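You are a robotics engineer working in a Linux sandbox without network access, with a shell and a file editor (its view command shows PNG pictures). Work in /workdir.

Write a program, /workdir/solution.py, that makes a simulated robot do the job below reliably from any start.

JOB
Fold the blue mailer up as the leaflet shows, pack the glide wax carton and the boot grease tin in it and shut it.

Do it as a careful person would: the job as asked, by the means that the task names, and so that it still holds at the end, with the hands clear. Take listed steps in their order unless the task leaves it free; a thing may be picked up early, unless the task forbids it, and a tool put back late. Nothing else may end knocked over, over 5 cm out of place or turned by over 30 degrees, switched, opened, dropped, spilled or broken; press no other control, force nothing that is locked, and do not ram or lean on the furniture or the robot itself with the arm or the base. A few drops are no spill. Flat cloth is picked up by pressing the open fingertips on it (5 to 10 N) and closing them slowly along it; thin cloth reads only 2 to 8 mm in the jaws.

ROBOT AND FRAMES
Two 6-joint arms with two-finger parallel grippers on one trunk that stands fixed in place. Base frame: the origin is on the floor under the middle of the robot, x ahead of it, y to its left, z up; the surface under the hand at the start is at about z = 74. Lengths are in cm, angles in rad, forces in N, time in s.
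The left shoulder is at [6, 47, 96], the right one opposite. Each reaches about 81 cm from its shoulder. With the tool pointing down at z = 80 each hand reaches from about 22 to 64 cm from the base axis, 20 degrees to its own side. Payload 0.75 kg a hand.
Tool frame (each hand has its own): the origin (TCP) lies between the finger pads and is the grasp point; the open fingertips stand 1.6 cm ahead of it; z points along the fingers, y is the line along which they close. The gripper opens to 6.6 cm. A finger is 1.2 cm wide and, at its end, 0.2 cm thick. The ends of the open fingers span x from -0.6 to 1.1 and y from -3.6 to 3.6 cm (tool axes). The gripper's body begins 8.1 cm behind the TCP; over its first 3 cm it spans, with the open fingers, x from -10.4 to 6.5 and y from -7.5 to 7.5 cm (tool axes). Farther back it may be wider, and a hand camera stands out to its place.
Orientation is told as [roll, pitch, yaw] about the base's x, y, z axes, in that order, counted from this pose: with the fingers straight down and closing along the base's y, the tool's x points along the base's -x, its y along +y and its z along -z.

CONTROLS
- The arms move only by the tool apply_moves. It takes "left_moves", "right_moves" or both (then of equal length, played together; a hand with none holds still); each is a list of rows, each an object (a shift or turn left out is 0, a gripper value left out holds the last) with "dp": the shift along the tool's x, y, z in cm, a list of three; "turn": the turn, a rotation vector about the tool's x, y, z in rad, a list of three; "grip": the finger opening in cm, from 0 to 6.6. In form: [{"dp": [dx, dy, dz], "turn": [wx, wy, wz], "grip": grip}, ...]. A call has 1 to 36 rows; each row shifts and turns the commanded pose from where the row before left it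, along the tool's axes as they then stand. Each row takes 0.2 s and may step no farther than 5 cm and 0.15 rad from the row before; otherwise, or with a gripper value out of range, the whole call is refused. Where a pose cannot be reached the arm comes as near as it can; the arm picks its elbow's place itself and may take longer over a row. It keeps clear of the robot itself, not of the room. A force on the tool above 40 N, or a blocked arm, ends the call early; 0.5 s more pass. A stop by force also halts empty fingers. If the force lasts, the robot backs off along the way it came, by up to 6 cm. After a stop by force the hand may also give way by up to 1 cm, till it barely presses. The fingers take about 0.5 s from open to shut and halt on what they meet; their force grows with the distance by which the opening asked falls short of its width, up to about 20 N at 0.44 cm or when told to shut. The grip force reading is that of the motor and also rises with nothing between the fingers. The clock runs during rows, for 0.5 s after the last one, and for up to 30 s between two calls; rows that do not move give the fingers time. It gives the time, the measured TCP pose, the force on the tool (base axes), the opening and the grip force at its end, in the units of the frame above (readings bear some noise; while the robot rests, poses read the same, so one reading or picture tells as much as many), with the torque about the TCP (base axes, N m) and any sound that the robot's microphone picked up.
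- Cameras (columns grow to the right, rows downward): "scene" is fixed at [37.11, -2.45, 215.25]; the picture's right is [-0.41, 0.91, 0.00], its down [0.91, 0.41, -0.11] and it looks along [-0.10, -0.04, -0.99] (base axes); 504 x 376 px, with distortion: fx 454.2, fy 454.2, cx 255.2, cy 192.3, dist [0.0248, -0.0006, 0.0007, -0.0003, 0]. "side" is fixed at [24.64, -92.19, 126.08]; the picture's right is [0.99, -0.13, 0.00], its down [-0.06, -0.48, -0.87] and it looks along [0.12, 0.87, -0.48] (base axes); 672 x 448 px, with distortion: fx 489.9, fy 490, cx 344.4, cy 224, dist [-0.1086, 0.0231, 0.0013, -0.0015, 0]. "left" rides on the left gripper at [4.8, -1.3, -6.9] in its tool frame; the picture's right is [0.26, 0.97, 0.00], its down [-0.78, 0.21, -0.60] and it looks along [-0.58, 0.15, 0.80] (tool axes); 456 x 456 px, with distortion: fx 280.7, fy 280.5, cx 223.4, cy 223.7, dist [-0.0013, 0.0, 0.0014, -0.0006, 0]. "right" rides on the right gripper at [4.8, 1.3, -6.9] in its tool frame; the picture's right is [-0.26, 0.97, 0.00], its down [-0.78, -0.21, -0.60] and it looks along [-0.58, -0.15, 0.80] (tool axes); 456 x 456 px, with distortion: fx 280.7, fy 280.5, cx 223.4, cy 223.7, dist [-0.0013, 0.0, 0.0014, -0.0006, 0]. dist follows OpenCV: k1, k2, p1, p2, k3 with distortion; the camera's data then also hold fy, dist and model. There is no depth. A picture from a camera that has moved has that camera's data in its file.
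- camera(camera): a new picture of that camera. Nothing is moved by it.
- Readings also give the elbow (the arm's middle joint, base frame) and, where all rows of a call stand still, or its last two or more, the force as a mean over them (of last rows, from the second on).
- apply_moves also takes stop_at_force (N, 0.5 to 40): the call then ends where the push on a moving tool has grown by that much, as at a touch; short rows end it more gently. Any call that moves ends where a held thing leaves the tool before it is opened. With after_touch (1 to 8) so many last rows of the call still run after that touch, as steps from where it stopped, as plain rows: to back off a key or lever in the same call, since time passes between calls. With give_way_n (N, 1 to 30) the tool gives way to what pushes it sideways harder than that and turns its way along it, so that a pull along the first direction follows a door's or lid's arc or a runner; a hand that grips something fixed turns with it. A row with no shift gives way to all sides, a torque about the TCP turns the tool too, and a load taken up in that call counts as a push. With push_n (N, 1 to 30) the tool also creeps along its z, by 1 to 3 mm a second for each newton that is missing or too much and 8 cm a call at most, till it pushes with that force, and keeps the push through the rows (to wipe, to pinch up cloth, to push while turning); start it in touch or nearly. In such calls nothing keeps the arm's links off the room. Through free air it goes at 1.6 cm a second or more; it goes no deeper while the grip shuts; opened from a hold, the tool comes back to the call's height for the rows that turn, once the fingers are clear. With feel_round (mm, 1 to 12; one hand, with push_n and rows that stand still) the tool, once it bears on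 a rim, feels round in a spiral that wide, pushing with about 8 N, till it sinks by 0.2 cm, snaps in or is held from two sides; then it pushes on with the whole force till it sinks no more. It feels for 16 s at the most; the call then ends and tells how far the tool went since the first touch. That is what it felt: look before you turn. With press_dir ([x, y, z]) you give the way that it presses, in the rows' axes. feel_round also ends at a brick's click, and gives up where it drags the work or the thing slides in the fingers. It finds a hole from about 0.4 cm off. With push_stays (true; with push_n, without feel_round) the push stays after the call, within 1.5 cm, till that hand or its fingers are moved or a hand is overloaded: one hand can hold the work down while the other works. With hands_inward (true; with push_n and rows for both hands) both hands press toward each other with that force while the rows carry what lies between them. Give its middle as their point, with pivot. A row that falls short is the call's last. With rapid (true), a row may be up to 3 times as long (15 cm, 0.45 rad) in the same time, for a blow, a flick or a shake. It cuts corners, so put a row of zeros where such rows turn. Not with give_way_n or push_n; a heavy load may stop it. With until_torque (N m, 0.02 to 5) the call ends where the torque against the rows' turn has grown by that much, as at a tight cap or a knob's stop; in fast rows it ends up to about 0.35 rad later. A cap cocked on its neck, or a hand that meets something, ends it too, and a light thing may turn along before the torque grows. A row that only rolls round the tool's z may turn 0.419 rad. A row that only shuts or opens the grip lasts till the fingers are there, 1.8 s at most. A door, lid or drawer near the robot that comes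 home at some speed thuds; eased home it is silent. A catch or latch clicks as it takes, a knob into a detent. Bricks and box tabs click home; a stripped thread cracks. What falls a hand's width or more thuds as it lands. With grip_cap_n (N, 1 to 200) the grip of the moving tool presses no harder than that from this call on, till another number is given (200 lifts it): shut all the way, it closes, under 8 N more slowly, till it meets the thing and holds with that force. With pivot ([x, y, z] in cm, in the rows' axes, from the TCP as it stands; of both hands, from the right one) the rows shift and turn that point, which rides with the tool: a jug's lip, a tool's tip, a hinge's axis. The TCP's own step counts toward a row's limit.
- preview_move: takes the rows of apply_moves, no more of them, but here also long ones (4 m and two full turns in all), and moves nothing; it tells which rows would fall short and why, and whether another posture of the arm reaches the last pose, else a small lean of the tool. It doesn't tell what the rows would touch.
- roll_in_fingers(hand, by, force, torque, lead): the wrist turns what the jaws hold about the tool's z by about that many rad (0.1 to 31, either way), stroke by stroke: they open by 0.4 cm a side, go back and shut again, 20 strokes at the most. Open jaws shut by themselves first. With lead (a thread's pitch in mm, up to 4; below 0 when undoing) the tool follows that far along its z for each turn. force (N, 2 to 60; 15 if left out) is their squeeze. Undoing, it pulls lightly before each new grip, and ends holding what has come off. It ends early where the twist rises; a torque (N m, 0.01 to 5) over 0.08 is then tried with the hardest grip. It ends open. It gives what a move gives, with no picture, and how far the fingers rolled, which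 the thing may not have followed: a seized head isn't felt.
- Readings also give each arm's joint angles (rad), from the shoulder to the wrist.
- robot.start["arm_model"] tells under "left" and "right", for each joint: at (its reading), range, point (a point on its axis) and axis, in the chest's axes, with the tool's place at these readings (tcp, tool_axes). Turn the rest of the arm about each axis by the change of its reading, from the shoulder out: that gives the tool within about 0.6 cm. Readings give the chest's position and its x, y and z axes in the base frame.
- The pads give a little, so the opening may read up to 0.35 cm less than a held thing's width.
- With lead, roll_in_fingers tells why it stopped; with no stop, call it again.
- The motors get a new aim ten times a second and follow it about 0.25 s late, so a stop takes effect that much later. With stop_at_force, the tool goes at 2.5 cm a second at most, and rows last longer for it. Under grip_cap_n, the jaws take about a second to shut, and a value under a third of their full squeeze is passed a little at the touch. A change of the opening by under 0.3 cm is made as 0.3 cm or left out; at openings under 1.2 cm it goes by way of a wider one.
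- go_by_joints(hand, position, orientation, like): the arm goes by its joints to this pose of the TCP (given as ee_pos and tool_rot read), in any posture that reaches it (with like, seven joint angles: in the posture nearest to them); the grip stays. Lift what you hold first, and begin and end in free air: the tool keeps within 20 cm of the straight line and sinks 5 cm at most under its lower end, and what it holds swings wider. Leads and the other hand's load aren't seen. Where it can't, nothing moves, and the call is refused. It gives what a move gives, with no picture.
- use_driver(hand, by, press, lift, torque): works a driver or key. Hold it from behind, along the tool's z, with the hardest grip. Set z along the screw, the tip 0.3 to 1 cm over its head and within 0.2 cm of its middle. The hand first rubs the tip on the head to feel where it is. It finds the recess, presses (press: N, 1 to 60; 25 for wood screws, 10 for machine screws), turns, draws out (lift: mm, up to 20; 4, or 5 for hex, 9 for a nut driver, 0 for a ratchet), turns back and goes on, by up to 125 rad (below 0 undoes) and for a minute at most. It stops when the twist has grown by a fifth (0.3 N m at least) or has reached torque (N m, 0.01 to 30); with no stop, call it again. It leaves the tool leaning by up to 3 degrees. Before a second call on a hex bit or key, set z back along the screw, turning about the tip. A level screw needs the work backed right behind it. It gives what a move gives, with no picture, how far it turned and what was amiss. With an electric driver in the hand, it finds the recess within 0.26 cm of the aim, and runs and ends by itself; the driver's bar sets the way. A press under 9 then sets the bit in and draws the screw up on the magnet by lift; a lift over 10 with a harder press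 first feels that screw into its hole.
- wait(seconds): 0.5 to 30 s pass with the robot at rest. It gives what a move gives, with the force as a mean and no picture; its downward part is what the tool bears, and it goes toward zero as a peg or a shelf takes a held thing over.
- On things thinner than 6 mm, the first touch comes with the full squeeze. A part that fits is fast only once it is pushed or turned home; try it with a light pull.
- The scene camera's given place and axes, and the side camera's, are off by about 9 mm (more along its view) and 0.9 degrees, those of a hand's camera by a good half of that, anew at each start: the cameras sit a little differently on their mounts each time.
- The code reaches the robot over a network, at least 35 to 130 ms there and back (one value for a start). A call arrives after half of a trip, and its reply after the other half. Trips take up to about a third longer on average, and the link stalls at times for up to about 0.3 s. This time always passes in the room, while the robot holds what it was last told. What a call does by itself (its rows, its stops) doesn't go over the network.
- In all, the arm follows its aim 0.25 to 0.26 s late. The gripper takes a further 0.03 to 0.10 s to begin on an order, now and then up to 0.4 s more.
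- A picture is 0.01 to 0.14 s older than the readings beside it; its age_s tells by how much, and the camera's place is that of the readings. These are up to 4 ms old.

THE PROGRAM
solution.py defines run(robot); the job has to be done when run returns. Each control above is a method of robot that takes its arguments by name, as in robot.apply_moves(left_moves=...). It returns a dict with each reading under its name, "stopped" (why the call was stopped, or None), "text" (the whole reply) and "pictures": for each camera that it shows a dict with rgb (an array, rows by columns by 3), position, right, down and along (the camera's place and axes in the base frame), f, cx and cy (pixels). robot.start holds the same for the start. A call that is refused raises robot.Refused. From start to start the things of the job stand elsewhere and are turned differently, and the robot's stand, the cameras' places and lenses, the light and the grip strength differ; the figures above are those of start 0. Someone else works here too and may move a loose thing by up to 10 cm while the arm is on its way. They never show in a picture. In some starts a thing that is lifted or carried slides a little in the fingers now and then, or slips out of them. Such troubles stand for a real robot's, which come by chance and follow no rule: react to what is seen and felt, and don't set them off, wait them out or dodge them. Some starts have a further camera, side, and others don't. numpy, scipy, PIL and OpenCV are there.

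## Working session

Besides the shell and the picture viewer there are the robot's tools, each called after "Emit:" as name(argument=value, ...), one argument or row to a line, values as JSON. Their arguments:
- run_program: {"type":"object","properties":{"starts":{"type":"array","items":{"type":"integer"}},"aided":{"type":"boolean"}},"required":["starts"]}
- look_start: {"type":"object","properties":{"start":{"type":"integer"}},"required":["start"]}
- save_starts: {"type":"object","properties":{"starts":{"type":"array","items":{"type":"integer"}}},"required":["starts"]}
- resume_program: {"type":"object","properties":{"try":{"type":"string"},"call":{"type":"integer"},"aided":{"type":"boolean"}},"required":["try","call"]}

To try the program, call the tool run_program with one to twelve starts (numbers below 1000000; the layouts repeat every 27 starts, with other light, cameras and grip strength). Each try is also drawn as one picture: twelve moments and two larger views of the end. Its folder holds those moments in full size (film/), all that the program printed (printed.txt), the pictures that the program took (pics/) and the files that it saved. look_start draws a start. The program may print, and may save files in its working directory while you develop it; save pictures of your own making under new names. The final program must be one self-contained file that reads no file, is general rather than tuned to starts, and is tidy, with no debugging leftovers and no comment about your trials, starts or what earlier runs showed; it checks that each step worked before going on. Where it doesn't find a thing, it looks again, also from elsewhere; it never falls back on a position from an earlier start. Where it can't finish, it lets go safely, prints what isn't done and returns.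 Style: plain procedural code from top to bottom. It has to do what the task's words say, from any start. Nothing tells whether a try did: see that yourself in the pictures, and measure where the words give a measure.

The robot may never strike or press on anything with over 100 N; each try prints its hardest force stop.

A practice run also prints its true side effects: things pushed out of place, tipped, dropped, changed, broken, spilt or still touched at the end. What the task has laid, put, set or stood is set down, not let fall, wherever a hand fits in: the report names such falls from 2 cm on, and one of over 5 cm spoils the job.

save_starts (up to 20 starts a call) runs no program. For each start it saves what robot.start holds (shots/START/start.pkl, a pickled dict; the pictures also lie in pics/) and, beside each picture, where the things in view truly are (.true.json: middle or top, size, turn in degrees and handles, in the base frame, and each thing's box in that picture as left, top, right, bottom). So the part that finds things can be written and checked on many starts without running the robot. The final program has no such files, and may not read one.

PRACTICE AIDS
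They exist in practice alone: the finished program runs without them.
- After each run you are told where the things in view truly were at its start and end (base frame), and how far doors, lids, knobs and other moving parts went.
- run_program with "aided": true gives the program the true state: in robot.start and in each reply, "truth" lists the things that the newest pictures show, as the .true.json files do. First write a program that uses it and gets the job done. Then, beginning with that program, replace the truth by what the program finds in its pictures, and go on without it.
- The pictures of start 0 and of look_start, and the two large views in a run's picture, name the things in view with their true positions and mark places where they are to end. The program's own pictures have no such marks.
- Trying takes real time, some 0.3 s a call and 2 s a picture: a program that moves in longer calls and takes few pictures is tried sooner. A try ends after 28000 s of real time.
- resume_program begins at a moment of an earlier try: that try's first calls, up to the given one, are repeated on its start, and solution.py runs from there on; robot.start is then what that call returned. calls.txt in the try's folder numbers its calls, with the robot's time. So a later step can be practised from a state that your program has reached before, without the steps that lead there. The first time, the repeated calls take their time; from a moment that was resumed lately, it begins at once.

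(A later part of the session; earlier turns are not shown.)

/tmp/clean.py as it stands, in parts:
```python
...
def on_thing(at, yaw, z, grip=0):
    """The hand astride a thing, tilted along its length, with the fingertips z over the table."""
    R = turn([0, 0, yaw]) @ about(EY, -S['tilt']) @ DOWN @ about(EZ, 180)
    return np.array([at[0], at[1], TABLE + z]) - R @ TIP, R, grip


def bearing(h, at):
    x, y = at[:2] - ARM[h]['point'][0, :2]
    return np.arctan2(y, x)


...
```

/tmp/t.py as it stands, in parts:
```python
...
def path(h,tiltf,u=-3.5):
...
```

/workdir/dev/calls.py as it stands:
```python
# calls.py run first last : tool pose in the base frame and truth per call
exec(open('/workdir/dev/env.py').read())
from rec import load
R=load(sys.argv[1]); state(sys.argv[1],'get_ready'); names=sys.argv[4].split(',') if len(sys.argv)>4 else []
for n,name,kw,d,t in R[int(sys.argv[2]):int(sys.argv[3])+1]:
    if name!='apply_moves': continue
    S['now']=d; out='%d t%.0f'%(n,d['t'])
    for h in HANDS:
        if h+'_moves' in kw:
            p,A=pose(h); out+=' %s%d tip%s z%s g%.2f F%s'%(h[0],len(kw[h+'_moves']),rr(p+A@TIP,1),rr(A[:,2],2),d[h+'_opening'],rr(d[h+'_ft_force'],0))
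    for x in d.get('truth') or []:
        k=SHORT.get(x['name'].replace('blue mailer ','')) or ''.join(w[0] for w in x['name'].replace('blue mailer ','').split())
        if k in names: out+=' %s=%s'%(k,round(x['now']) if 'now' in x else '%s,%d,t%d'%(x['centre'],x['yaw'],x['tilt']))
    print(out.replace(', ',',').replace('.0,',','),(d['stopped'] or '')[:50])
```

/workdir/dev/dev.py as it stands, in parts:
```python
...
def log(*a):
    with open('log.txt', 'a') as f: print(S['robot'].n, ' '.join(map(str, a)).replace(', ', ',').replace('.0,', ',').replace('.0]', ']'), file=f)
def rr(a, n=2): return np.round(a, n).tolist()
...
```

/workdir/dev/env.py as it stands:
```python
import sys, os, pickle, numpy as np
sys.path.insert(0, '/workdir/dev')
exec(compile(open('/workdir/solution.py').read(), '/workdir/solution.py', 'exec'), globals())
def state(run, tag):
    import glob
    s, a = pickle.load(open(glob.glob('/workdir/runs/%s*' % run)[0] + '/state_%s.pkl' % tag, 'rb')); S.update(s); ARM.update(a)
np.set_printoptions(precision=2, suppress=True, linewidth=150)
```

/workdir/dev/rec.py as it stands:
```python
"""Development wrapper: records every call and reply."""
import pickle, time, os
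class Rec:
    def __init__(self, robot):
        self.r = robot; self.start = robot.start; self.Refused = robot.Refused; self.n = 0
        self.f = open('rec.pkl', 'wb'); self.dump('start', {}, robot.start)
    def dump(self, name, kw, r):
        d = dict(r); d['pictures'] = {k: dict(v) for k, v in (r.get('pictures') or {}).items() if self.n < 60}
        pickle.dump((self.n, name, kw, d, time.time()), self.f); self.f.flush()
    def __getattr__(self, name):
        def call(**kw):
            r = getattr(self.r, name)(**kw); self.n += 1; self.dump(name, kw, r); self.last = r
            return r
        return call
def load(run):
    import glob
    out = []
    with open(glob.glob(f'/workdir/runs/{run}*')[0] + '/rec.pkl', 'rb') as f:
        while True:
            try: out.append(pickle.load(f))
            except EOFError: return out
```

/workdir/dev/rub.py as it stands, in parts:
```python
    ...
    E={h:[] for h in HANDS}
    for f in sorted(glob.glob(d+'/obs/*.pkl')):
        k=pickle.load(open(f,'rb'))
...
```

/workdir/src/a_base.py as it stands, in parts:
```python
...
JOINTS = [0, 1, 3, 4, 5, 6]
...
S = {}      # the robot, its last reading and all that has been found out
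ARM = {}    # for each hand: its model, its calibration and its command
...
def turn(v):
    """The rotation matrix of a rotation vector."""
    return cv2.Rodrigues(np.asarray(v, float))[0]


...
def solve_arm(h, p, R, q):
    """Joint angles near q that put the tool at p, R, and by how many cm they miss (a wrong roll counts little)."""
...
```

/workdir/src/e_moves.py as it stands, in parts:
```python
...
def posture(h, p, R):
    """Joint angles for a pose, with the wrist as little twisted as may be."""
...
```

```bash
cd /workdir && cat > dev/jt.py <<'EOF'
# jt.py run tag first_saved from to hand: commanded and measured joints per call
exec(open('/workdir/dev/env.py').read())
from rec import load
R=load(sys.argv[1]); state(sys.argv[1],sys.argv[2]); h=sys.argv[6]; ARM[h]['cal']=ARM[h]['cal']*0
p,A=ARM[h]['sent']; q=ARM[h]['goal']; q0=None
for n,name,kw,d,t in R[int(sys.argv[3])+1:int(sys.argv[5])+1]:
    if name!='apply_moves' or h+'_moves' not in kw: continue
    for r in kw[h+'_moves']: p,A=p+A@r['dp'],A@turn(r['turn'])
    m=np.array(d[h+'_joint angles'])[JOINTS]
    q=solve_arm(h,p,A,m)[0]
    if n>=int(sys.argv[4]):
        if q0 is None: q0=m
        print(n,len(kw[h+'_moves']),'cmd',rr((q-q0)*1000,0),'meas',rr((m-q0)*1000,0),'diff',rr((q-m)*1000,0),'F',rr(d[h+'_ft_force'],0))
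print(q0)
EOF
python3 dev/jt.py 059_start77 raise_walls 340 358 364 right; python3 dev/calls.py 059_start71 0 0 ; grep -n "SAVED" runs/059_start71/log.txt
```

```text
358 5 cmd [21.0, -5.0, 15.0, -28.0, -44.0, 31.0] meas [0.0, 0.0, 0.0, 0.0, 0.0, 0.0] diff [21.0, -5.0, 15.0, -28.0, -44.0, 31.0] F [-4.0, -7.0, 5.0]
359 1 cmd [38.0, -30.0, 30.0, -34.0, -77.0, 39.0] meas [16.0, 1.0, -2.0, -1.0, -28.0, 5.0] diff [22.0, -31.0, 32.0, -33.0, -49.0, 34.0] F [5.0, 9.0, -5.0]
360 1 cmd [42.0, -41.0, 51.0, -65.0, -88.0, 67.0] meas [19.0, -14.0, 26.0, -21.0, -54.0, 23.0] diff [23.0, -27.0, 25.0, -44.0, -34.0, 44.0] F [6.0, 8.0, -6.0]
361 1 cmd [44.0, -41.0, 51.0, -80.0, -36.0, 67.0] meas [23.0, -16.0, 26.0, -49.0, -5.0, 37.0] diff [21.0, -25.0, 25.0, -31.0, -31.0, 30.0] F [4.0, 7.0, -8.0]
362 1 cmd [17.0, -5.0, 51.0, -28.0, -44.0, 67.0] meas [4.0, -6.0, 26.0, -10.0, 0.0, 40.0] diff [13.0, 1.0, 25.0, -18.0, -44.0, 27.0] F [-2.0, -1.0, 5.0]
363 3 cmd [17.0, -5.0, 51.0, -28.0, -44.0, 67.0] meas [-2.0, -4.0, 26.0, 0.0, -1.0, 14.0] diff [19.0, -1.0, 25.0, -28.0, -43.0, 53.0] F [0.0, 0.0, 6.0]
364 3 cmd [5.0, 5.0, 74.0, 50.0, -61.0, -21.0] meas [-9.0, -6.0, 39.0, 56.0, -21.0, -50.0] diff [14.0, 11.0, 35.0, -6.0, -40.0, 29.0] F [2.0, 2.0, 15.0]
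[1.04 0.52 1.88 0.24 0.45 2.47]
6:54 SAVED get_ready t 93
28:149 SAVED clear_table t 243
37:193 SAVED ear t 326
51:250 SAVED raise_walls t 428
61:308 SAVED lbe t 567
67:357 SAVED fold_ears t 655
105:427 SAVED right t 795
120:495 SAVED lock_sides t 921
133:562 SAVED pack_things t 1024
146:652 SAVED fold_lid t 1220
155:675 SAVED shut_mailer t 1299
```

```bash
cd /workdir && cat > dev/rub2.py <<'EOF'
exec(open('/workdir/dev/env.py').read())
import glob
for run in sys.argv[1:]:
  d='/workdir/runs/'+run
  ev=[(int(l.split()[0]),l.strip()[:230]) for l in open(d+'/log.txt') if 'STOP' in l]
  for f in sorted(glob.glob(d+'/obs/*.pkl')):
    k=pickle.load(open(f,'rb'))
    if k['kind'] not in ('observe',): continue
    h=k['h']; a=k['ARM'][h]
    q=np.array(k['now'][h+'_joint angles'])[JOINTS]
    ev.append((k['n'],'%d %s %s trim %s'%(k['n'],h[0],rr((q-a['goal'])*1000,0),rr(a['trim']*1000,0))))
  for e in sorted(ev): print(e[1].replace('.0',''))
EOF
python3 dev/rub2.py 059_start77
```

```text
124 r [1, 6, -0, -0, 1, -1] trim [0, 0, 7, -4, -6, 0]
152 r [1, 10, -4, 2, -1, 3] trim [0, 0, 0, 0, 0, 0]
164 r [-1, 10, -6, 3, -3, -4] trim [0, 0, 0, 0, 0, 0]
182 r [0, 8, -11, 7, 4, -0] trim [0, 0, 0, 0, 0, 0]
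200 r [-0, 4, 1, 6, -7, -2] trim [0, 0, 0, 0, 0, 0]
216 r [3, 9, -6, 1, 2, 5] trim [0, 0, 0, 0, 0, 0]
230 r [3, 6, -2, 1, 4, 4] trim [0, 0, 0, 0, 0, 0]
247 l [1, -3, -0, 4, 1, 5] trim [0, 0, 0, 0, 0, 0]
261 r [3, 7, -3, 4, -0, 4] trim [0, 0, 0, 0, 0, 0]
275 l [3, 1, -0, 4, -6, 3] trim [0, 0, 0, 0, 0, 0]
288 r [5, 5, -2, 5, 1, 3] trim [0, 0, 0, 0, 0, 0]
297   STOP None ["m can: row 19 (row 19: the arm would meet the robot's body; short by 0.3 cm and 052 rad)"]
306 l [4, 3, 1, 10, -6, 0] trim [0, 0, 0, 0, 0, 0]
318 l [7, 2, 10, 11, -11, 0] trim [0, 0, 0, 0, 0, 0]
340 r [-17, 37, -41, 14, 35, -14] trim [0, 0, 0, 0, 0, 0]
355 r [-14, 35, -38, 16, 35, -9] trim [0, 0, 0, 0, 0, 0]
372 l [3, 2, 3, 14, -5, -6] trim [0, 0, 0, 0, 0, 0]
384 l [-1, 3, 6, 14, -3, -8] trim [0, 0, 0, 0, 0, 0]
401 l [-1, 4, 6, 12, -3, -3] trim [0, 0, 0, 0, 0, 0]
417 l [1, -1, 9, 14, -8, -3] trim [0, 0, 0, 0, 0, 0]
434 l [-6, -0, 8, 15, -7, -7] trim [0, 0, 0, 0, 0, 0]
449 r [-14, 34, -33, 16, 36, -13] trim [0, 0, 0, 0, 0, 0]
467 r [-21, 36, -38, 19, 32, -22] trim [0, 0, 0, 0, 0, 0]
```

```bash
cd /workdir && python3 - <<'EOF'
import sys,glob
sys.path.insert(0,'dev')
from rec import load
for run in ('059_start77','059_start71','059_start63'):
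    for n,name,kw,d,t in load(run):
        if 'text' in d and ('out of reach' in d['text'] or 'body' in d['text']):
            L=[l for l in d['text'].split('\n') if 'reach' in l or 'body' in l]
            print(run,n,{k:len(v) for k,v in kw.items() if 'moves' in k},L[0][:400])
EOF
```

```text
059_start77 297 {'right_moves': 20} right hand out of reach, approached as far as the arm can: row 19 (row 19: the arm would meet the robot's body; short by 0.3 cm and 0.052 rad)
059_start71 399 {'right_moves': 3} right hand out of reach, approached as far as the arm can: row 2 (row 2: the arm would meet the robot's body; short by 0.9 cm and 0.017 rad)
059_start71 400 {'right_moves': 9} right hand out of reach, approached as far as the arm can: row 4 (row 4: the arm would meet the robot's body; short by 0.3 cm and 0.0 rad)
059_start71 401 {'right_moves': 12} right hand out of reach, approached as far as the arm can: row 3 (row 3: the arm would meet the robot's body; short by 0.3 cm and 0.0 rad)
059_start71 407 {'right_moves': 4} right hand out of reach, approached as far as the arm can: row 1 (row 1: the arm would meet the robot's body; short by 0.4 cm and 0.0 rad)
059_start71 408 {'right_moves': 9} right hand out of reach, approached as far as the arm can: row 2 (row 2: the arm would meet the robot's body; short by 0.3 cm and 0.0 rad)
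059_start71 409 {'right_moves': 11} right hand out of reach, approached as far as the arm can: row 2 (row 2: the arm would meet the robot's body; short by 0.3 cm and 0.0 rad)
059_start63 404 {'right_moves': 3} right hand out of reach, approached as far as the arm can: row 2 (row 2: the arm would meet the robot's body; short by 0.3 cm and 0.0 rad)
059_start63 405 {'right_moves': 12} right hand out of reach, approached as far as the arm can: row 8 (row 8: the arm would meet the robot's body; short by 0.4 cm and 0.0 rad)
059_start63 414 {'right_moves': 3} right hand out of reach, approached as far as the arm can: row 1 (row 1: the arm would meet the robot's body; short by 0.4 cm and 0.0 rad)
059_start63 423 {'right_moves': 3} right hand out of reach, approached as far as the arm can: row 2 (row 2: the arm would meet the robot's body; short by 0.3 cm and 0.0 rad)
059_start63 424 {'right_moves': 13} right hand out of reach, approached as far as the arm can: row 10 (row 10: the arm would meet the robot's body; short by 0.4 cm and 0.0 rad)
```

```bash
cd /workdir && for d in runs/058_* runs/059_*; do echo -n "${d#runs/} "; sed -n '/== fold_ears/,/== lock_sides/p' $d/log.txt | grep -E " (ear|top|wall) " | grep -oE "rfe=[0-9]+\??|lfe=[0-9]+\??| F=[0-9]+" | tr -d '\n' | sed 's/rfe=/ r/g; s/lfe=/ l/g; s/ F=/ | F/g'; echo; done; grep -h "nudged\| upright" runs/059_start7[14]/log.txt | cut -c1-200
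```

```text
058_start30  | F85 r148 | F86 l142 r89 | F86 l85 r89 | F86 l85 r89 | F86 l85 r89 | F86 l85 r89 | F86 l85 r89
058_start32  | F85 r147 | F86 l148 r79 | F86 l89 r79 | F87 l89 r79 | F86 l89 r79 | F86 l89 r78
058_start33  | F87 r141 | F86 l142 r85 | F86 l150 r85 | F86 l90 r85 | F87 l90 r85 | F86 l90 r85 | F86 l90 r85
058_start34  | F85 r146 | F85 l147 r88 | F85 l88 r88 | F85 l88 r88 | F85 l88 r88 | F86 l88 r88
058_start36  | F86 r141 | F86 l144 r84 | F86 l86 r84 | F86 l86 r84 | F86 l86 r84
058_start37  | F86 r151 | F86 l148 r90 | F86 l88 r90 | F86 l88 r90 | F86 l88 r90 | F86 l88 r90
058_start38  | F84 r143 | F86 l148 r86 | F86 l88 r86 | F86 l88 r86 | F88 l88 r86 | F87 l88 r86
058_start39  | F86 r150 | F86 l148 r90 | F86 l88 r90 | F86 l88 r90 | F86 l88 r90 | F86 l88 r90
058_start40  | F86 r147 | F85 l138 r88 | F86 l82 r88 | F86 l82 r88 | F86 l82 r88 | F85 l82 r88
058_start43  | F85 r151 | F86 l144 r91 | F86 l86 r91 | F86 l86 r91 | F86 l86 r90 | F86 l86 r90 | F86 l86 r89
058_start45  | F86 r150 | F86 l140 r90 | F86 l83 r90 | F86 l83 r90 | F86 l83 r90 | F86 l83 r90 | F86 l83 r90
058_start51  | F86 r146 | F85 l139 r88 | F85 l84 r88 | F85 l84 r88 | F86 l84 r88 | F86 l84 r88 | F85 l84 r88
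059_start56 
059_start60  | F85 r143 | F86 l142 r86 | F86 l85 r86 | F86 l85 r86 | F86 l85 r86 | F86 l85 r86
059_start63  | F85 r139 | F86 l145 r83 | F86 l86 r83 | F86 l86 r83 | F86 l86 r83 | F86 l86 r83
059_start68  | F86 r147 | F86 l139 r88 | F86 l83 r88 | F86 l83 r88 | F86 l83 r88 | F85 l83 r88
059_start69  | F86 r145 | F86 l144 r87 | F86 l86 r87 | F86 l86 r87 | F86 l86 r87 | F86 l86 r87
059_start71  | F86 r148 | F86 l151 r76 | F85 l90 r76 | F86 l90 r74 | F85 l90 r72 | F85 l90 r72
059_start74  | F86 r142 | F86 l151 r85 | F86 l90 r85 | F86 l90 r85 | F86 l90 r85 | F87 l90 r85
059_start75  | F85 r146 | F86 l137 r88 | F86 l82 r88 | F88 l82 r88 | F86 l82 r88 | F86 l82 r88
059_start76  | F86 r153 | F86 l148 r92 | F86 l89 r92 | F86 l89 r92 | F86 l89 r92 | F86 l89 r92
059_start77  | F86 r156 | F88 l154 r32 | F88 l93 r32 | F88 l93 r29 | F88 l93 r29 | F88 l93 r29
059_start79  | F86 r142 | F86 l142 r86 | F86 l85 r86 | F86 l85 r86 | F86 l85 r86 | F86 l85 r86
059_start80 
383 upright [-2,-10.59,9.87] e [-0.1,-0.1,-0.1] F [-4,-7,4] 6.58 M[33.5,0.3],-3 B=90 F=78? lbe=89 lfe=90 llw=1 rbe=89 rfe=88 riw=4 row=83 rwt=4 
386 nudged [-2.69,-5.56,5.64] e [-0.5,0.1,-0.1] F [-5,-9,2] 3.86 M[33.4,0.4],-4 B=90 F=87 lbe=90 lfe=90 llw=1 rbe=90 rfe=89 riw=36 row=85 rwt=80 
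387 nudged [-2.65,-5.46,5.23] e [-0.5,0.4,0.1] F [-1,1,7] 3.86 M[33.4,0.4],-4 B=90 F=88 lbe=90 lfe=90 llw=1 rbe=90 rfe=89 riw=36 row=86 rwt=86 
461 upright [-1.93,10.57,9.79] e [-0.1,0.1,-0.2] F [-5,7,3] 6.58 M[35.2,0.2],6 B=90? F=88 lbe=91 lfe=89 liw=3 llw=1 low=83 lwt=4 rbe=90 rfe=90 riw=98 row=90 rwt=82 
406 upright [-1.79,-10.63,9.92] e [0.1,-0.2,-0.1] F [-4,-5,3] 6.55 M[34.2,-0.1],-6,t1 B=88 F=82? lbe=90 lfe=90 llw=1 rbe=89 rfe=88 riw=3 row=83 rwt=4 
409 nudged [-2.4,-5.31,5.78] e [-0.2,0.3,0.1] F [-6,-9,2] 3.8 M[34.1,0],-6 B=88 F=91 lbe=91 lfe=90 llw=1 rbe=89 rfe=89 riw=30 row=85 rwt=84 
410 nudged [-2.35,-5.37,5.47] e [-0.1,0.5,0.4] F [-2,3,8] 3.82 M[34.1,0],-6 B=88 F=91 lbe=90 lfe=90 llw=1 rbe=89 rfe=89 riw=33 row=85 rwt=85 
476 upright [-1.93,10.52,9.9] e [-0,0.1,-0.1] F [-5,7,3] 6.58 M[34.9,0.5],6 B=89? F=88 lbe=91 lfe=90 liw=3 llw=1 low=84 lwt=4 rbe=90 rfe=90 riw=98 row=90 rwt=82 
```

```bash
cd /workdir && python3 dev/calls.py 059_start71 256 285 rfe,F | cut -c1-110; cat dev/shape.py
```

```text
256 t458 r8 tip[30,-10.5,77.5] z[0.05,0.37,-0.93] g0.00 F[6,8,-5.0] rfe=88 F=85 
257 t458 r1 tip[30.2,-10.5,77.5] z[0.06,0.38,-0.92] g0.00 F[0,0,1.0] rfe=88 F=85 
258 t460 r5 tip[29.5,-14.4,85.4] z[0.05,0.37,-0.93] g0.00 F[6,8,-3.0] F=85 rfe=88 
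259 t464 r16 tip[32.8,-27,91.4] z[-0,0.17,-0.98] g6.58 F[0,1,-5.0] F=85 rfe=88 
263 t473 r34 tip[26.3,-8.1,85.5] z[0.12,0.33,-0.94] g2.97 F[-3,-7,3.0] F=85 rfe=88 
264 t474 r2 tip[26.6,-6.1,81.4] z[0.12,0.33,-0.94] g2.97 F[-4,-9,3.0] F=85 rfe=88 
265 t476 r5 tip[27.1,-4.6,76.8] z[0.12,0.33,-0.94] g2.97 F[-3,-7,4.0] rfe=88 F=85 
266 t476 r1 tip[26.9,-4.1,77.0] z[0.11,0.34,-0.93] g2.97 F[-5,-8,3.0] rfe=88 F=85 
267 t477 r1 tip[27.3,-4.2,77.0] z[0.12,0.34,-0.93] g2.97 F[-4,-9,3.0] rfe=88 F=85 
268 t478 r1 tip[27.1,-4.7,76.7] z[0.12,0.33,-0.94] g2.97 F[-0,2,4.0] rfe=88 F=85 
269 t479 r1 tip[27.1,-4.6,76.7] z[0.11,0.33,-0.94] g2.97 F[-3,-6,4.0] rfe=88 F=85 
270 t480 r3 tip[27.1,-4.6,76.7] z[0.11,0.33,-0.94] g0.20 F[-4,-7,4.0] rfe=88 F=85 
271 t481 r3 tip[27.1,-4.6,76.8] z[0.1,0.35,-0.93] g0.20 F[1,4,15.0] rfe=78 F=85 
272 t482 l2 tip[28.1,6.1,78.5] z[0.03,-0.23,-0.97] g0.22 F[1,-2,-6.0] rfe=77 F=85 
273 t484 l3 tip[28.2,5.8,78.7] z[0.03,-0.24,-0.97] g2.52 F[-1,-1,-6.0] rfe=76 F=85 
274 t484 l1 tip[28.2,5.6,78.9] z[0.03,-0.24,-0.97] g2.52 F[-1,0,-7.0] rfe=76 F=85 
275 t486 l6 tip[28.2,9.2,85.5] z[0.03,-0.24,-0.97] g2.52 F[6,-10,-3.0] rfe=76 F=85 
276 t488 l8 tip[33.4,26.9,91.5] z[-0,-0.18,-0.98] g6.55 F[8,-6,-2.0] rfe=76 F=85 
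280 t493 l13 tip[26.3,17.8,85.7] z[-0.03,-0.38,-0.93] g0.00 F[1,-1,4.0] rfe=76 F=85 
281 t494 l2 tip[26.2,15.9,82.0] z[-0.03,-0.38,-0.93] g0.00 F[-4,7,3.0] rfe=76 F=85 
282 t495 l5 tip[26.2,13.9,77.3] z[-0.03,-0.38,-0.93] g0.00 F[-4,6,4.0] rfe=76 F=85 
283 t496 l1 tip[26.2,13.9,77.2] z[-0.03,-0.38,-0.93] g0.00 F[0,0,4.0] rfe=76 F=85 
284 t497 l1 tip[25.9,14.1,77.0] z[-0.04,-0.37,-0.93] g0.00 F[2,-3,2.0] rfe=76 F=85 
285 t504 l34 tip[31.2,6.5,77.5] z[-0.03,-0.38,-0.93] g0.00 F[-3,5,2.0] rfe=76 F=86 
import numpy as np
import functools
def box(x,y,z,step=0.8):
    g=[np.linspace(a,b,max(2,int(abs(b-a)/step)+2)) for a,b in (x,y,z)]
    P=np.array(np.meshgrid(*g)).reshape(3,-1).T
    m=sum((P[:,i]==g[i][0])|(P[:,i]==g[i][-1]) for i in range(3))>=1
    return P[m]
@functools.lru_cache(None)
def gripper(g,hand='right'):
    parts={}
    for s,n in((1,'f+'),(-1,'f-')):
        P=[]
        for d in np.arange(0,9.01,0.4):
            x0,x1=-0.19-0.196*d,0.85+0.222*min(d,7); t=min(0.2+0.37*d,2.9)
            P+=[[x,s*(g/2+y),1.64-d] for x in np.linspace(x0,x1,4) for y in (0,t)]
        parts[n]=np.array(P)
    parts['rail']=box((-2.8,2.8),(-7.5,7.5),(-9.6,-7.4))
    parts['body']=box((-2.6,2.6),(-3.2,3.2),(-21,-9.6),1.5)
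    parts['d405']=np.r_[box((-10.8,-6),(-2.1,2.1),(-12.5,-8.8)),box((-6,-2.6),(-1.5,1.5),(-13,-11))]
    y=1.5 if hand=='right' else -1.5; parts['cam']=box((3,6.6),(y-1,y+1),(-9.2,-7.0))
    return parts
```

```bash
cd /workdir && cat > dev/far.py <<'EOF'
exec(open('/workdir/dev/env.py').read())
state('059_start71','get_ready')
h='left'; a=ARM[h]; print(a['point'],a['range'],a['tcp'])
sh=a['point'][0,:2]
for tilt in (0,16,30,40,50):
  S['tilt']=tilt
  for tw in (0.4,1.5,3.0):
    out=[]
    for z in (0.6,3,9):
        best=None
        for r in np.arange(44,80,1.0):
            at=sh+r*np.array([np.cos(-0.5),np.sin(-0.5)])
            p,R,_=on_thing(at,bearing(h,at)+tw,z)
            try: q=posture(h,p,R)
            except Trouble: break
            if solve_arm(h,p,R,q)[1]>0.05: break
            best=r,q
        out.append('%s q2=%.2f q4=%.2f'%(best[0],best[1][2],best[1][4]) if best else None)
    print(tilt,tw,out)
EOF
python3 dev/far.py; python3 dev/lay.py | head -40; grep -h "find\|see\|TROUBLE" runs/059_start80/log.txt runs/059_start56/log.txt
```

```text
[[  6.    47.    91.2 ]
 [  6.    47.    96.  ]
 [ 13.87  32.73 121.88]
 [ 23.4   15.42 125.01]
 [ 28.17   6.77 126.57]
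 [ 28.07   6.92 116.1 ]] [[-3.05  3.05]
 [-1.82  1.22]
 [ 0.03  3.11]
 [-3.05  3.05]
 [-1.83  2.2 ]
 [-3.05  3.05]] [ 27.99   7.06 106.6 ]
0 0.4 ['59.0 q2=0.68 q4=1.35', '59.0 q2=0.67 q4=1.39', '59.0 q2=0.58 q4=1.54']
0 1.5 ['59.0 q2=0.64 q4=1.37', '59.0 q2=0.63 q4=1.41', '59.0 q2=0.53 q4=1.56']
0 3.0 ['58.0 q2=0.72 q4=1.32', '59.0 q2=0.57 q4=1.44', '59.0 q2=0.45 q4=1.60']
16 0.4 ['64.0 q2=0.73 q4=1.06', '65.0 q2=0.58 q4=1.17', '65.0 q2=0.49 q4=1.31']
16 1.5 ['58.0 q2=0.77 q4=1.31', '59.0 q2=0.64 q4=1.41', '59.0 q2=0.56 q4=1.55']
16 3.0 ['52.0 q2=0.74 q4=1.58', '53.0 q2=0.59 q4=1.69', '53.0 q2=0.50 q4=1.84']
30 0.4 ['68.0 q2=0.76 q4=0.81', '68.0 q2=0.77 q4=0.84', '69.0 q2=0.60 q4=1.02']
30 1.5 ['57.0 q2=0.83 q4=1.33', '58.0 q2=0.72 q4=1.41', '59.0 q2=0.53 q4=1.58']
30 3.0 ['47.0 q2=0.75 q4=1.78', '47.0 q2=0.76 q4=1.81', '48.0 q2=0.59 q4=2.00']
40 0.4 ['70.0 q2=0.82 q4=0.63', '71.0 q2=0.73 q4=0.71', '72.0 q2=0.57 q4=0.86']
40 1.5 ['56.0 q2=0.86 q4=1.38', '57.0 q2=0.78 q4=1.44', '58.0 q2=0.65 q4=1.57']
40 3.0 [None, '44.0 q2=0.75 q4=1.96', '45.0 q2=0.61 q4=2.13']
50 0.4 ['71.0 q2=0.92 q4=0.49', '72.0 q2=0.85 q4=0.54', '74.0 q2=0.64 q4=0.68']
50 1.5 ['54.0 q2=0.96 q4=1.43', '55.0 q2=0.90 q4=1.47', '57.0 q2=0.72 q4=1.59']
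50 3.0 [None, None, None]
0 [32.4, -14.9] 5 carton [29.8, 22.1] [1, 37] tin [33.0, -44.3] [-2, -29] True
1 [28.4, 2.2] 10 carton [54.6, 26.4] [30, 19] tin [40.0, -29.0] [6, -33] True
2 [34.1, 10.9] 38 carton [34.7, 43.2] [20, 25] tin [52.0, -23.3] [-7, -38] True
3 [28.6, -3.8] -8 carton [33.1, 29.9] [0, 34] tin [48.2, -31.7] [23, -25] True
4 [28.8, -8.7] 24 carton [42.4, 24.0] [26, 24] tin [39.6, -47.5] [-6, -40] True
5 [34.7, -2.7] 3 carton [32.6, 30.7] [0, 33] tin [45.3, -34.6] [9, -32] True
6 [28.4, -14.1] 30 carton [57.3, 23.0] [44, 18] tin [37.0, -44.0] [-8, -30] True
7 [28.9, -1.3] -17 carton [33.5, 30.8] [-5, 32] tin [42.6, -38.5] [24, -32] True
8 [33.9, -4.4] -18 carton [35.9, 27.5] [-8, 31] tin [43.9, -29.7] [17, -21] True
9 [23.1, -10.3] -9 carton [34.5, 23.0] [6, 35] tin [34.9, -40.9] [16, -28] True
10 [34.5, -5.7] -39 carton [37.7, 24.1] [-16, 25] tin [42.3, -40.3] [28, -22] True
11 [27.5, -2.4] -27 carton [32.0, 27.8] [-10, 29] tin [42.1, -40.5] [30, -27] True
12 [30.7, -8.0] -27 carton [30.5, 21.4] [-14, 26] tin [46.2, -36.8] [27, -19] True
13 [36.8, 0.3] -1 carton [48.6, 25.7] [11, 26] tin [44.0, -35.3] [8, -35] True
14 [34.6, 7.0] -26 carton [40.1, 37.9] [-9, 30] tin [48.3, -30.7] [29, -28] True
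15 [23.9, -11.8] 3 carton [37.9, 14.7] [15, 26] tin [36.0, -32.2] [11, -21] True
16 [34.5, -8.1] -24 carton [31.6, 20.6] [-14, 25] tin [30.5, -40.8] [10, -31] True
17 [32.4, -7.9] 4 carton [40.5, 38.9] [11, 46] tin [29.6, -38.1] [-5, -30] True
18 [30.6, 2.2] -39 carton [27.4, 43.1] [-28, 30] tin [49.5, -26.9] [33, -11] True
19 [32.5, 4.2] -30 carton [40.9, 38.0] [-10, 33] tin [29.7, -31.4] [15, -32] True
20 [31.9, -2.7] -23 carton [40.5, 44.0] [-10, 46] tin [35.4, -28.5] [13, -22] True
21 [27.2, -6.3] 6 carton [32.6, 25.2] [9, 31] tin [44.9, -51.9] [13, -47] True
22 [34.1, -3.1] 13 carton [36.3, 30.1] [10, 32] tin [28.5, -32.1] [-12, -27] True
23 [28.0, -7.3] -6 carton [36.5, 24.9] [5, 33] tin [31.6, -35.9] [7, -28] True
24 [23.2, 1.2] -2 carton [41.8, 29.1] [18, 29] tin [46.5, -15.4] [24, -16] True
25 [22.3, -3.2] 4 carton [33.2, 25.3] [13, 28] tin [31.9, -40.8] [7, -38] True
26 [34.9, -2.9] -2 carton [53.9, 16.7] [18, 20] tin [40.4, -35.0] [7, -32] True
58 find l [56.2,16.5] 10 [53.9,16.7,74.9]
62 find l [56.2,16.5] 10 [53.9,16.7,74.9]
62 TROUBLE the left hand cannot reach [57.9 14.6 84.6]
58 find l [33.2,42.2] 15 [34.7,43.2,74.9]
62 find l [33,42.2] 13 [34.7,43.2,74.9]
65 see l [33.2,45.8] 6 [34.7,43.2,74.9]
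82 find l [43.2,44] 15 [45,44,74.9]
87 find r [51.5,-24] 12 [52,-23.3,74.9]
91 find r [51.5,-24] 12 [52,-23.3,74.9]
95 see r [51.6,-23.7] 14 [52,-23.3,74.9]
111 find r [59,-20.2] 13 [59.6,-19.8,74.9]
111 TROUBLE the right hand cannot reach [ 62.  -22.8  84.6]
```

```bash
cd /workdir && grep -h inbox runs/05[89]_*/log.txt | awk '{printf "%s%s ", $3, $5}'; echo; sed -n '/== pack_things/,/== fold_lid/p' runs/059_start71/log.txt | cut -c1-150;  sed -n '/== pack_things/,/== fold_lid/p' runs/059_start79/log.txt | cut -c1-130
```

```text
l33 r23 l35 r22 l34 r23 l37 r23 l36 r22 l36 r23 l36 r23 l33 r23 l32 r23 l33 r22 l35 r22 l33 r22 l38 r22 l34 r22 l48 r22 l33 r23 l33 r23 l31 r22 l31 r22 
495 == pack_things
499 find l [43.5,39.2] 15 [43.9,39,74.9]
502 see l [43.4,39.4] 11 [43.9,39,74.9]
509 picked [12.97,37.54,0.58] e [0.2,-0.3,-0] F [-2,0,3] 4.12 M[33.1,-0.2],4 B=90? F=89? lbe=90 lfe=90 liw=97 llw=1 low=90 lwt=82 rbe=90 rfe=90 riw=97
521 inbox l [0,0] 48 [33.7,4.8,76.1]
526 obs l M32.8,-6.7,-4 ag=483/37 d=0.1,0.1,0.2 !lwt=81/89 | F=90 B=90 lfe=90 lbe=90 low=90 lwt=81 liw=98 rfe=90 rbe=90 row=90 rwt=81 riw=98
530 find r [43.8,-39] 16 [44.8,-38.7,74.9]
533 see r [44.2,-39.3] 13 [44.8,-38.7,74.9]
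543 picked [13.4,-31.6,0.55] e [-0.1,0.1,-0] F [6,2,-1] 5.07 M[33.1,-6.6],-3 B=89? F=89? lbe=90 lfe=90 liw=90 low=90 lwt=89 rbe=90 rfe=90 riw=97 row=9
551 down [0.8,-2.71,0.82] e [0.2,0.2,0.3] F [-2,-5,5] 5.07 M[33.1,-6.6],-3 B=89 F=89 lbe=90 lfe=90 liw=90 low=90 lwt=89? rbe=90 rfe=90 riw=97 row=90 r
557 inbox r [0,0] 22 [33.9,-9.2,75.2]
562 obs r M32.8,-7,-4 ag=568/21 d=0,-0.2,-0.1 !lwt=81/89 | F=90 B=90 lfe=90 lbe=90 low=90 lwt=81 liw=98 rfe=90 rbe=90 row=90 rwt=81 riw=98
562 SAVED pack_things t 1024
562 == fold_lid
501 == pack_things
505 find l [44,31.8] 18 [44.3,30.2,74.9]
508 see l [43.1,31.8] 8 [44.3,30.2,74.9]
518 picked [12.6,30.45,0.66] e [0,-0.1,0.1] F [4,-2,-1] 4.12 M[32.9,-1.2],3 B=89? F=89? lbe=90 lfe=90 liw=97 llw=1 low=90 lwt=83 r
528 find l [38.8,29.2] 17 [38.7,27.7,74.9]
531 see l [37.3,29.2] 9 [38.7,27.7,74.9]
539 picked [6.64,28.36,0.55] e [0.1,0,-0] F [-2,2,3] 4.12 M[33.1,-1.7],4 B=89? F=89? lbe=90 lfe=90 liw=96 llw=1 low=90 lwt=83 rbe=
547 down [0.69,3.23,0.94] e [0.1,-0.2,0.3] F [-6,11,10] 4.12 M[33.2,-1.6],3 B=89 F=89 lbe=90 lfe=90 liw=96 llw=1 low=90 lwt=83 rbe
553 inbox l [0,0] 31 [34,2.6,75.2]
558 obs l M33.2,-0.5,2 ag=474/10 d=-0.1,0.3,0.0  | F=90 B=90 lfe=90 lbe=90 low=90 lwt=81 liw=98 rfe=90 rbe=90 row=90 rwt=81 riw=98
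562 find r [44.2,-40.8] 18 [43.3,-41.7,74.9]
565 see r [44.6,-41.2] 13 [43.3,-41.7,74.9]
573 picked [10.15,-40.71,0.55] e [0.1,0.1,-0] F [5,1,-0] 5.05 M[32.9,-1.2],1 B=89 F=89 lbe=90 lfe=90? liw=96 llw=1 low=90 lwt=83 r
581 down [0.6,-2.8,0.82] e [0,0.1,0.2] F [-5,-8,6] 5.05 M[32.9,-1.2],1 B=89 F=89 lbe=90 lfe=90? liw=96 llw=1? low=90 lwt=83 rbe=90
587 inbox r [0,0] 22 [33.5,-3.9,75.2]
592 obs r M33.4,-0.7,1 ag=362/17 d=0.1,0,-0.4  | F=90 B=90 lfe=90 lbe=90 low=90 lwt=81 liw=98 rfe=90 rbe=90 row=90 rwt=81 riw=98
592 SAVED pack_things t 1081
592 == fold_lid
```

```bash
cd /workdir && cat dev/tthing.py; python3 dev/tthing.py 059_start71 059_start79 059_start60 059_start63 059_start68 059_start69 059_start74 059_start75 059_start76 2>&1 | cut -c1-200 | tail -40
```

```text
__name__='x'; exec(open('/workdir/dev/tfit.py').read())
import glob
for run in sys.argv[1:]:
    O=obs(run); S.pop('scene',None); out=[]
    for o in O:
        if o['kind']=='surveyed':
            S.update(o['S']); ARM.update(o['ARM'])
            if 'scene' not in o['S']: S.pop('scene',None); S['scene']=align_scene(prep(o['views'][0]))
        if o['kind'] not in('find','see'): continue
        h=o['h']; s=SIDE[h]; views=[prep(dict(v,done='scene' in o['S'])) for v in o['views']]
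        t=o['truth']['gwc' if h=='left' else 'bgt']; tp=np.array(t['centre'][:2])+o['S']['gauge'][:2]
        at,area=spot_thing(h,views,*(([18,s*28-36],[68,s*28+36]) if o['kind']=='find' else (tp-14,tp+14)))
        # second best
        t0=time.time(); p,yaw=fit_thing(h,views,at)
        e=(np.degrees(yaw)-t['yaw']+90)%180-90 if h=='left' else 0
        out.append('%s%s a%.0f %.1f,%.1f,%.0f'%(o['kind'][0],h[0],area,*(p-tp),e))
    print(run,' | '.join(out))
059_start71 fl a15 0.8,0.4,-1 | fl a15 0.8,0.1,-2 | sl a7 0.5,-0.1,-1 | fl a15 0.9,0.3,1 | fr a16 -0.6,-0.5,0 | fr a16 -0.5,-0.6,0 | sr a14 -0.6,0.0,0 | fr a15 -0.5,-0.4,0 | fl a15 0.8,0.3,0 | sl a11 
059_start79 fl a17 -0.3,0.4,2 | fl a17 -0.2,0.4,-0 | sl a12 -0.3,0.1,-0 | fl a18 -0.2,0.4,1 | fl a17 -0.2,0.5,1 | sl a11 -0.2,0.1,1 | fl a17 -0.3,1.0,3 | fr a17 0.6,-0.3,0 | fr a17 0.6,-0.5,0 | sr a14
059_start60 fl a14 0.7,0.4,-15 | fl a14 0.7,0.2,-21 | sl a5 -0.2,-0.1,-0 | fl a15 -0.4,0.4,4 | fr a16 0.4,-0.7,0 | fr a16 0.3,-0.6,0 | sr a13 0.1,-0.0,0 | fr a15 0.5,-0.3,0 | fl a15 -0.1,0.4,2 | sl a6
059_start63 fl a22 0.5,0.3,-1 | fl a21 0.5,0.2,-1 | sl a5 0.1,-0.2,1 | fl a19 0.5,0.1,1 | fr a19 -0.0,-0.4,0 | fr a19 -0.0,-0.4,0 | sr a13 -0.1,0.0,0 | fr a19 0.1,-0.3,0 | fl a19 0.5,0.1,-2 | sl a7 -0
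059_start68 fl a16 0.1,0.2,1 | fl a16 0.1,0.3,1 | sl a4 -0.3,-0.0,-1 | fl a16 0.1,0.3,0 | fr a14 0.5,-0.1,0 | fl a16 0.1,0.1,2 | sl a7 -0.7,-0.2,-1 | fr a14 0.5,-0.1,0 | sr a13 0.4,0.2,0
059_start69 fl a17 -0.2,0.3,-0 | fl a17 -0.2,0.4,2 | sl a9 -0.1,0.2,2 | fl a18 -0.5,0.7,3 | fr a17 0.2,0.0,0 | fr a17 0.1,0.0,0 | sr a13 0.1,0.2,0 | fr a17 0.4,0.0,0 | fl a18 -0.3,0.7,0 | sl a13 -1.7,
059_start74 fl a17 0.8,0.6,-1 | fl a17 0.9,0.6,-1 | sl a14 0.7,-0.0,-1 | fl a18 0.9,0.5,-0 | fr a16 0.1,-0.5,0 | fr a16 -0.1,-0.3,0 | sr a14 -0.3,-0.1,0 | fr a15 0.2,-0.6,0 | fl a18 0.9,0.6,-0 | sl a9
059_start75 fl a16 0.1,0.3,-1 | fl a15 0.1,0.3,-1 | sl a7 -0.1,0.1,0 | fl a15 0.2,0.3,0 | fr a17 0.5,-1.0,0 | fl a15 0.2,0.3,0 | sl a5 -0.0,0.1,0 | fr a17 0.5,-0.9,0 | sr a13 0.3,0.1,0
059_start76 fl a16 -0.1,0.3,-2 | fl a16 -0.1,0.3,-2 | sl a3 -0.2,0.0,1 | fl a14 0.4,0.5,3 | fr a16 0.2,-0.6,0 | fr a16 0.2,-0.3,0 | sr a14 0.0,-0.1,0 | fr a15 0.4,-0.2,0 | fl a14 0.1,0.7,0 | sl a12 -2
```

```bash
cd /workdir && python3 dev/tthing.py $(ls runs | grep -E '^05[89]_') 2>&1 | while read l; do echo "$l" | cut -d' ' -f1 | tr '\n' ' '; echo "$l" | grep -oE "s[lr] a[0-9]+ [^ ]+" | tr '\n' '|'; echo; done; cat dev/vthing.py
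```

```text
058_start30 sl a7 0.6,-0.1,-2|sl a10 0.1,-0.4,-1|sr a14 -0.2,-0.4,0|
058_start32 sl a12 0.1,0.1,-0|sl a10 -0.4,0.0,0|sr a13 0.2,0.0,0|
058_start33 sl a13 -0.0,0.2,-0|sr a14 -0.1,0.0,0|
058_start34 sl a6 0.1,-0.1,-0|sl a9 0.0,0.0,0|sr a13 -0.2,-0.2,0|sr a14 -0.2,-0.2,0|
058_start36 sl a7 0.2,-0.0,1|sr a13 -0.2,0.3,0|
058_start37 sl a11 -0.0,0.3,-1|sl a10 0.0,0.2,-1|sr a13 0.0,-0.0,0|
058_start38 sl a7 0.2,0.2,15|sl a12 -0.4,0.5,2|sr a13 0.5,0.2,0|sr a13 0.5,0.1,0|
058_start39 sl a7 -0.3,0.0,1|sl a7 -0.8,0.2,0|sr a13 0.4,0.1,0|sr a13 0.3,0.2,0|
058_start40 sl a12 0.1,0.2,-1|sl a9 0.2,0.2,0|sr a13 0.0,-0.1,0|
058_start43 sl a14 0.4,-0.1,-1|sr a13 -0.2,0.1,0|sl a10 -0.7,-0.2,0|sr a13 -0.1,-0.0,0|
058_start45 sl a5 -0.2,0.1,0|sr a14 -0.1,0.2,0|sl a13 -0.8,-0.2,-0|sr a13 0.0,0.1,0|
058_start51 sl a14 0.2,0.0,-0|sr a13 -0.2,-0.1,0|sl a10 0.3,0.1,-1|sr a13 0.0,-0.2,0|
059_start56 sl a6 -0.0,-0.2,2|sr a14 -0.1,-0.2,0|
059_start60 sl a5 -0.2,-0.1,-0|sr a13 0.1,-0.0,0|sl a6 -0.3,0.1,0|sr a13 0.2,-0.1,0|
059_start63 sl a5 0.1,-0.2,1|sr a13 -0.1,0.0,0|sl a7 -0.2,0.0,0|sr a13 -0.1,-0.0,0|
059_start68 sl a4 -0.3,-0.0,-1|sl a7 -0.7,-0.2,-1|sr a13 0.4,0.2,0|
059_start69 sl a9 -0.1,0.2,2|sr a13 0.1,0.2,0|sl a13 -1.7,0.1,1|sr a13 0.2,0.2,0|
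059_start71 sl a7 0.5,-0.1,-1|sr a14 -0.6,0.0,0|sl a11 -0.1,-0.2,-1|sr a13 -0.3,-0.2,0|
059_start74 sl a14 0.7,-0.0,-1|sr a14 -0.3,-0.1,0|sl a9 0.5,0.2,-1|sr a13 -0.1,-0.2,0|
059_start75 sl a7 -0.1,0.1,0|sl a5 -0.0,0.1,0|sr a13 0.3,0.1,0|
059_start76 sl a3 -0.2,0.0,1|sr a14 0.0,-0.1,0|sl a12 -2.0,-0.2,0|sr a14 0.1,0.1,0|
059_start77 sl a9 -0.2,0.1,0|sr a14 0.2,0.0,0|
059_start79 sl a12 -0.3,0.1,-0|sl a11 -0.2,0.1,1|sr a14 0.5,0.0,0|sl a8 -0.8,0.2,1|sl a9 -1.4,0.0,1|sr a13 0.8,0.1,0|
059_start80 
# vthing.py size cols run:n[:view] ... : hue mask and fitted outline
__name__='x'; exec(open('/workdir/dev/tfit.py').read())
size,cols=int(sys.argv[1]),int(sys.argv[2]); T=[]
for a in sys.argv[3:]:
    run,n,*k=a.split(':'); o=pickle.load(open('/workdir/runs/%s/obs/%04d.pkl'%(run,int(n)),'rb')); S.update(o['S']); ARM.update(o['ARM'])
    views=[prep(dict(v,done=True)) for v in o['views']]; v=views[int(k[0]) if k else 0]; h=o['h']; s=SIDE[h]
    at,area=spot_thing(h,views,*(([18,s*28-36],[68,s*28+36]) if o['kind']=='find' else (np.array(o['at'])-14,np.array(o['at'])+14)))
    p,yaw=fit_thing(h,views,at); L,W,H=THINGS[h]['size']
    im=v['rgb'].astype(np.uint8).copy(); m=np.dstack([np.uint8(255*thing_hue(h,v)),np.uint8(120*v['wood']),np.uint8(200*v['card'])])
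    for z in (0,H):
        c=np.array([[a_*L/2,b*W/2,z] for a_,b in [[1,1],[1,-1],[-1,-1],[-1,1]]])@turn([0,0,yaw]).T+[*p,TABLE]
        for i in (im,m): cv2.polylines(i,[np.int32(project(v,c))],True,(0,255,0),1)
    im=cv2.resize(np.vstack([im,m]),(size,2*size),interpolation=cv2.INTER_AREA); cv2.putText(im,'%s a%.0f'%(a,area),(3,12),0,0.4,(255,255,0),1); T.append(im)
while len(T)%cols: T.append(T[0]*0)
cv2.imwrite('/workdir/v/a.png',np.vstack([np.hstack(T[i:i+cols]) for i in range(0,len(T),cols)])[...,::-1])
```

```bash
cd /workdir && grep -h "see l" runs/059_start{69,76,79}/log.txt; a=$(grep "see l" runs/059_start69/log.txt | tail -1 | cut -d' ' -f1); b=$(grep "see l" runs/059_start76/log.txt | tail -1 | cut -d' ' -f1); c=$(grep "see l" runs/059_start76/log.txt | head -1 | cut -d' ' -f1); python3 dev/vthing.py 330 4 059_start69:$a 059_start76:$b 059_start79:531 059_start76:$c
```

```text
64 see l [37.2,17] 9 [37.9,14.7,74.9]
497 see l [43.1,31.5] 13 [44.4,30.4,74.9]
65 see l [34,33.2] 4 [36.3,30.1,74.9]
496 see l [42.6,31.6] 12 [44.1,30.7,74.9]
64 see l [33.9,24.8] 12 [33.2,25.3,74.9]
88 see l [35.5,27.2] 11 [34.3,27.8,74.9]
508 see l [43.1,31.8] 8 [44.3,30.2,74.9]
531 see l [37.3,29.2] 9 [38.7,27.7,74.9]
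```

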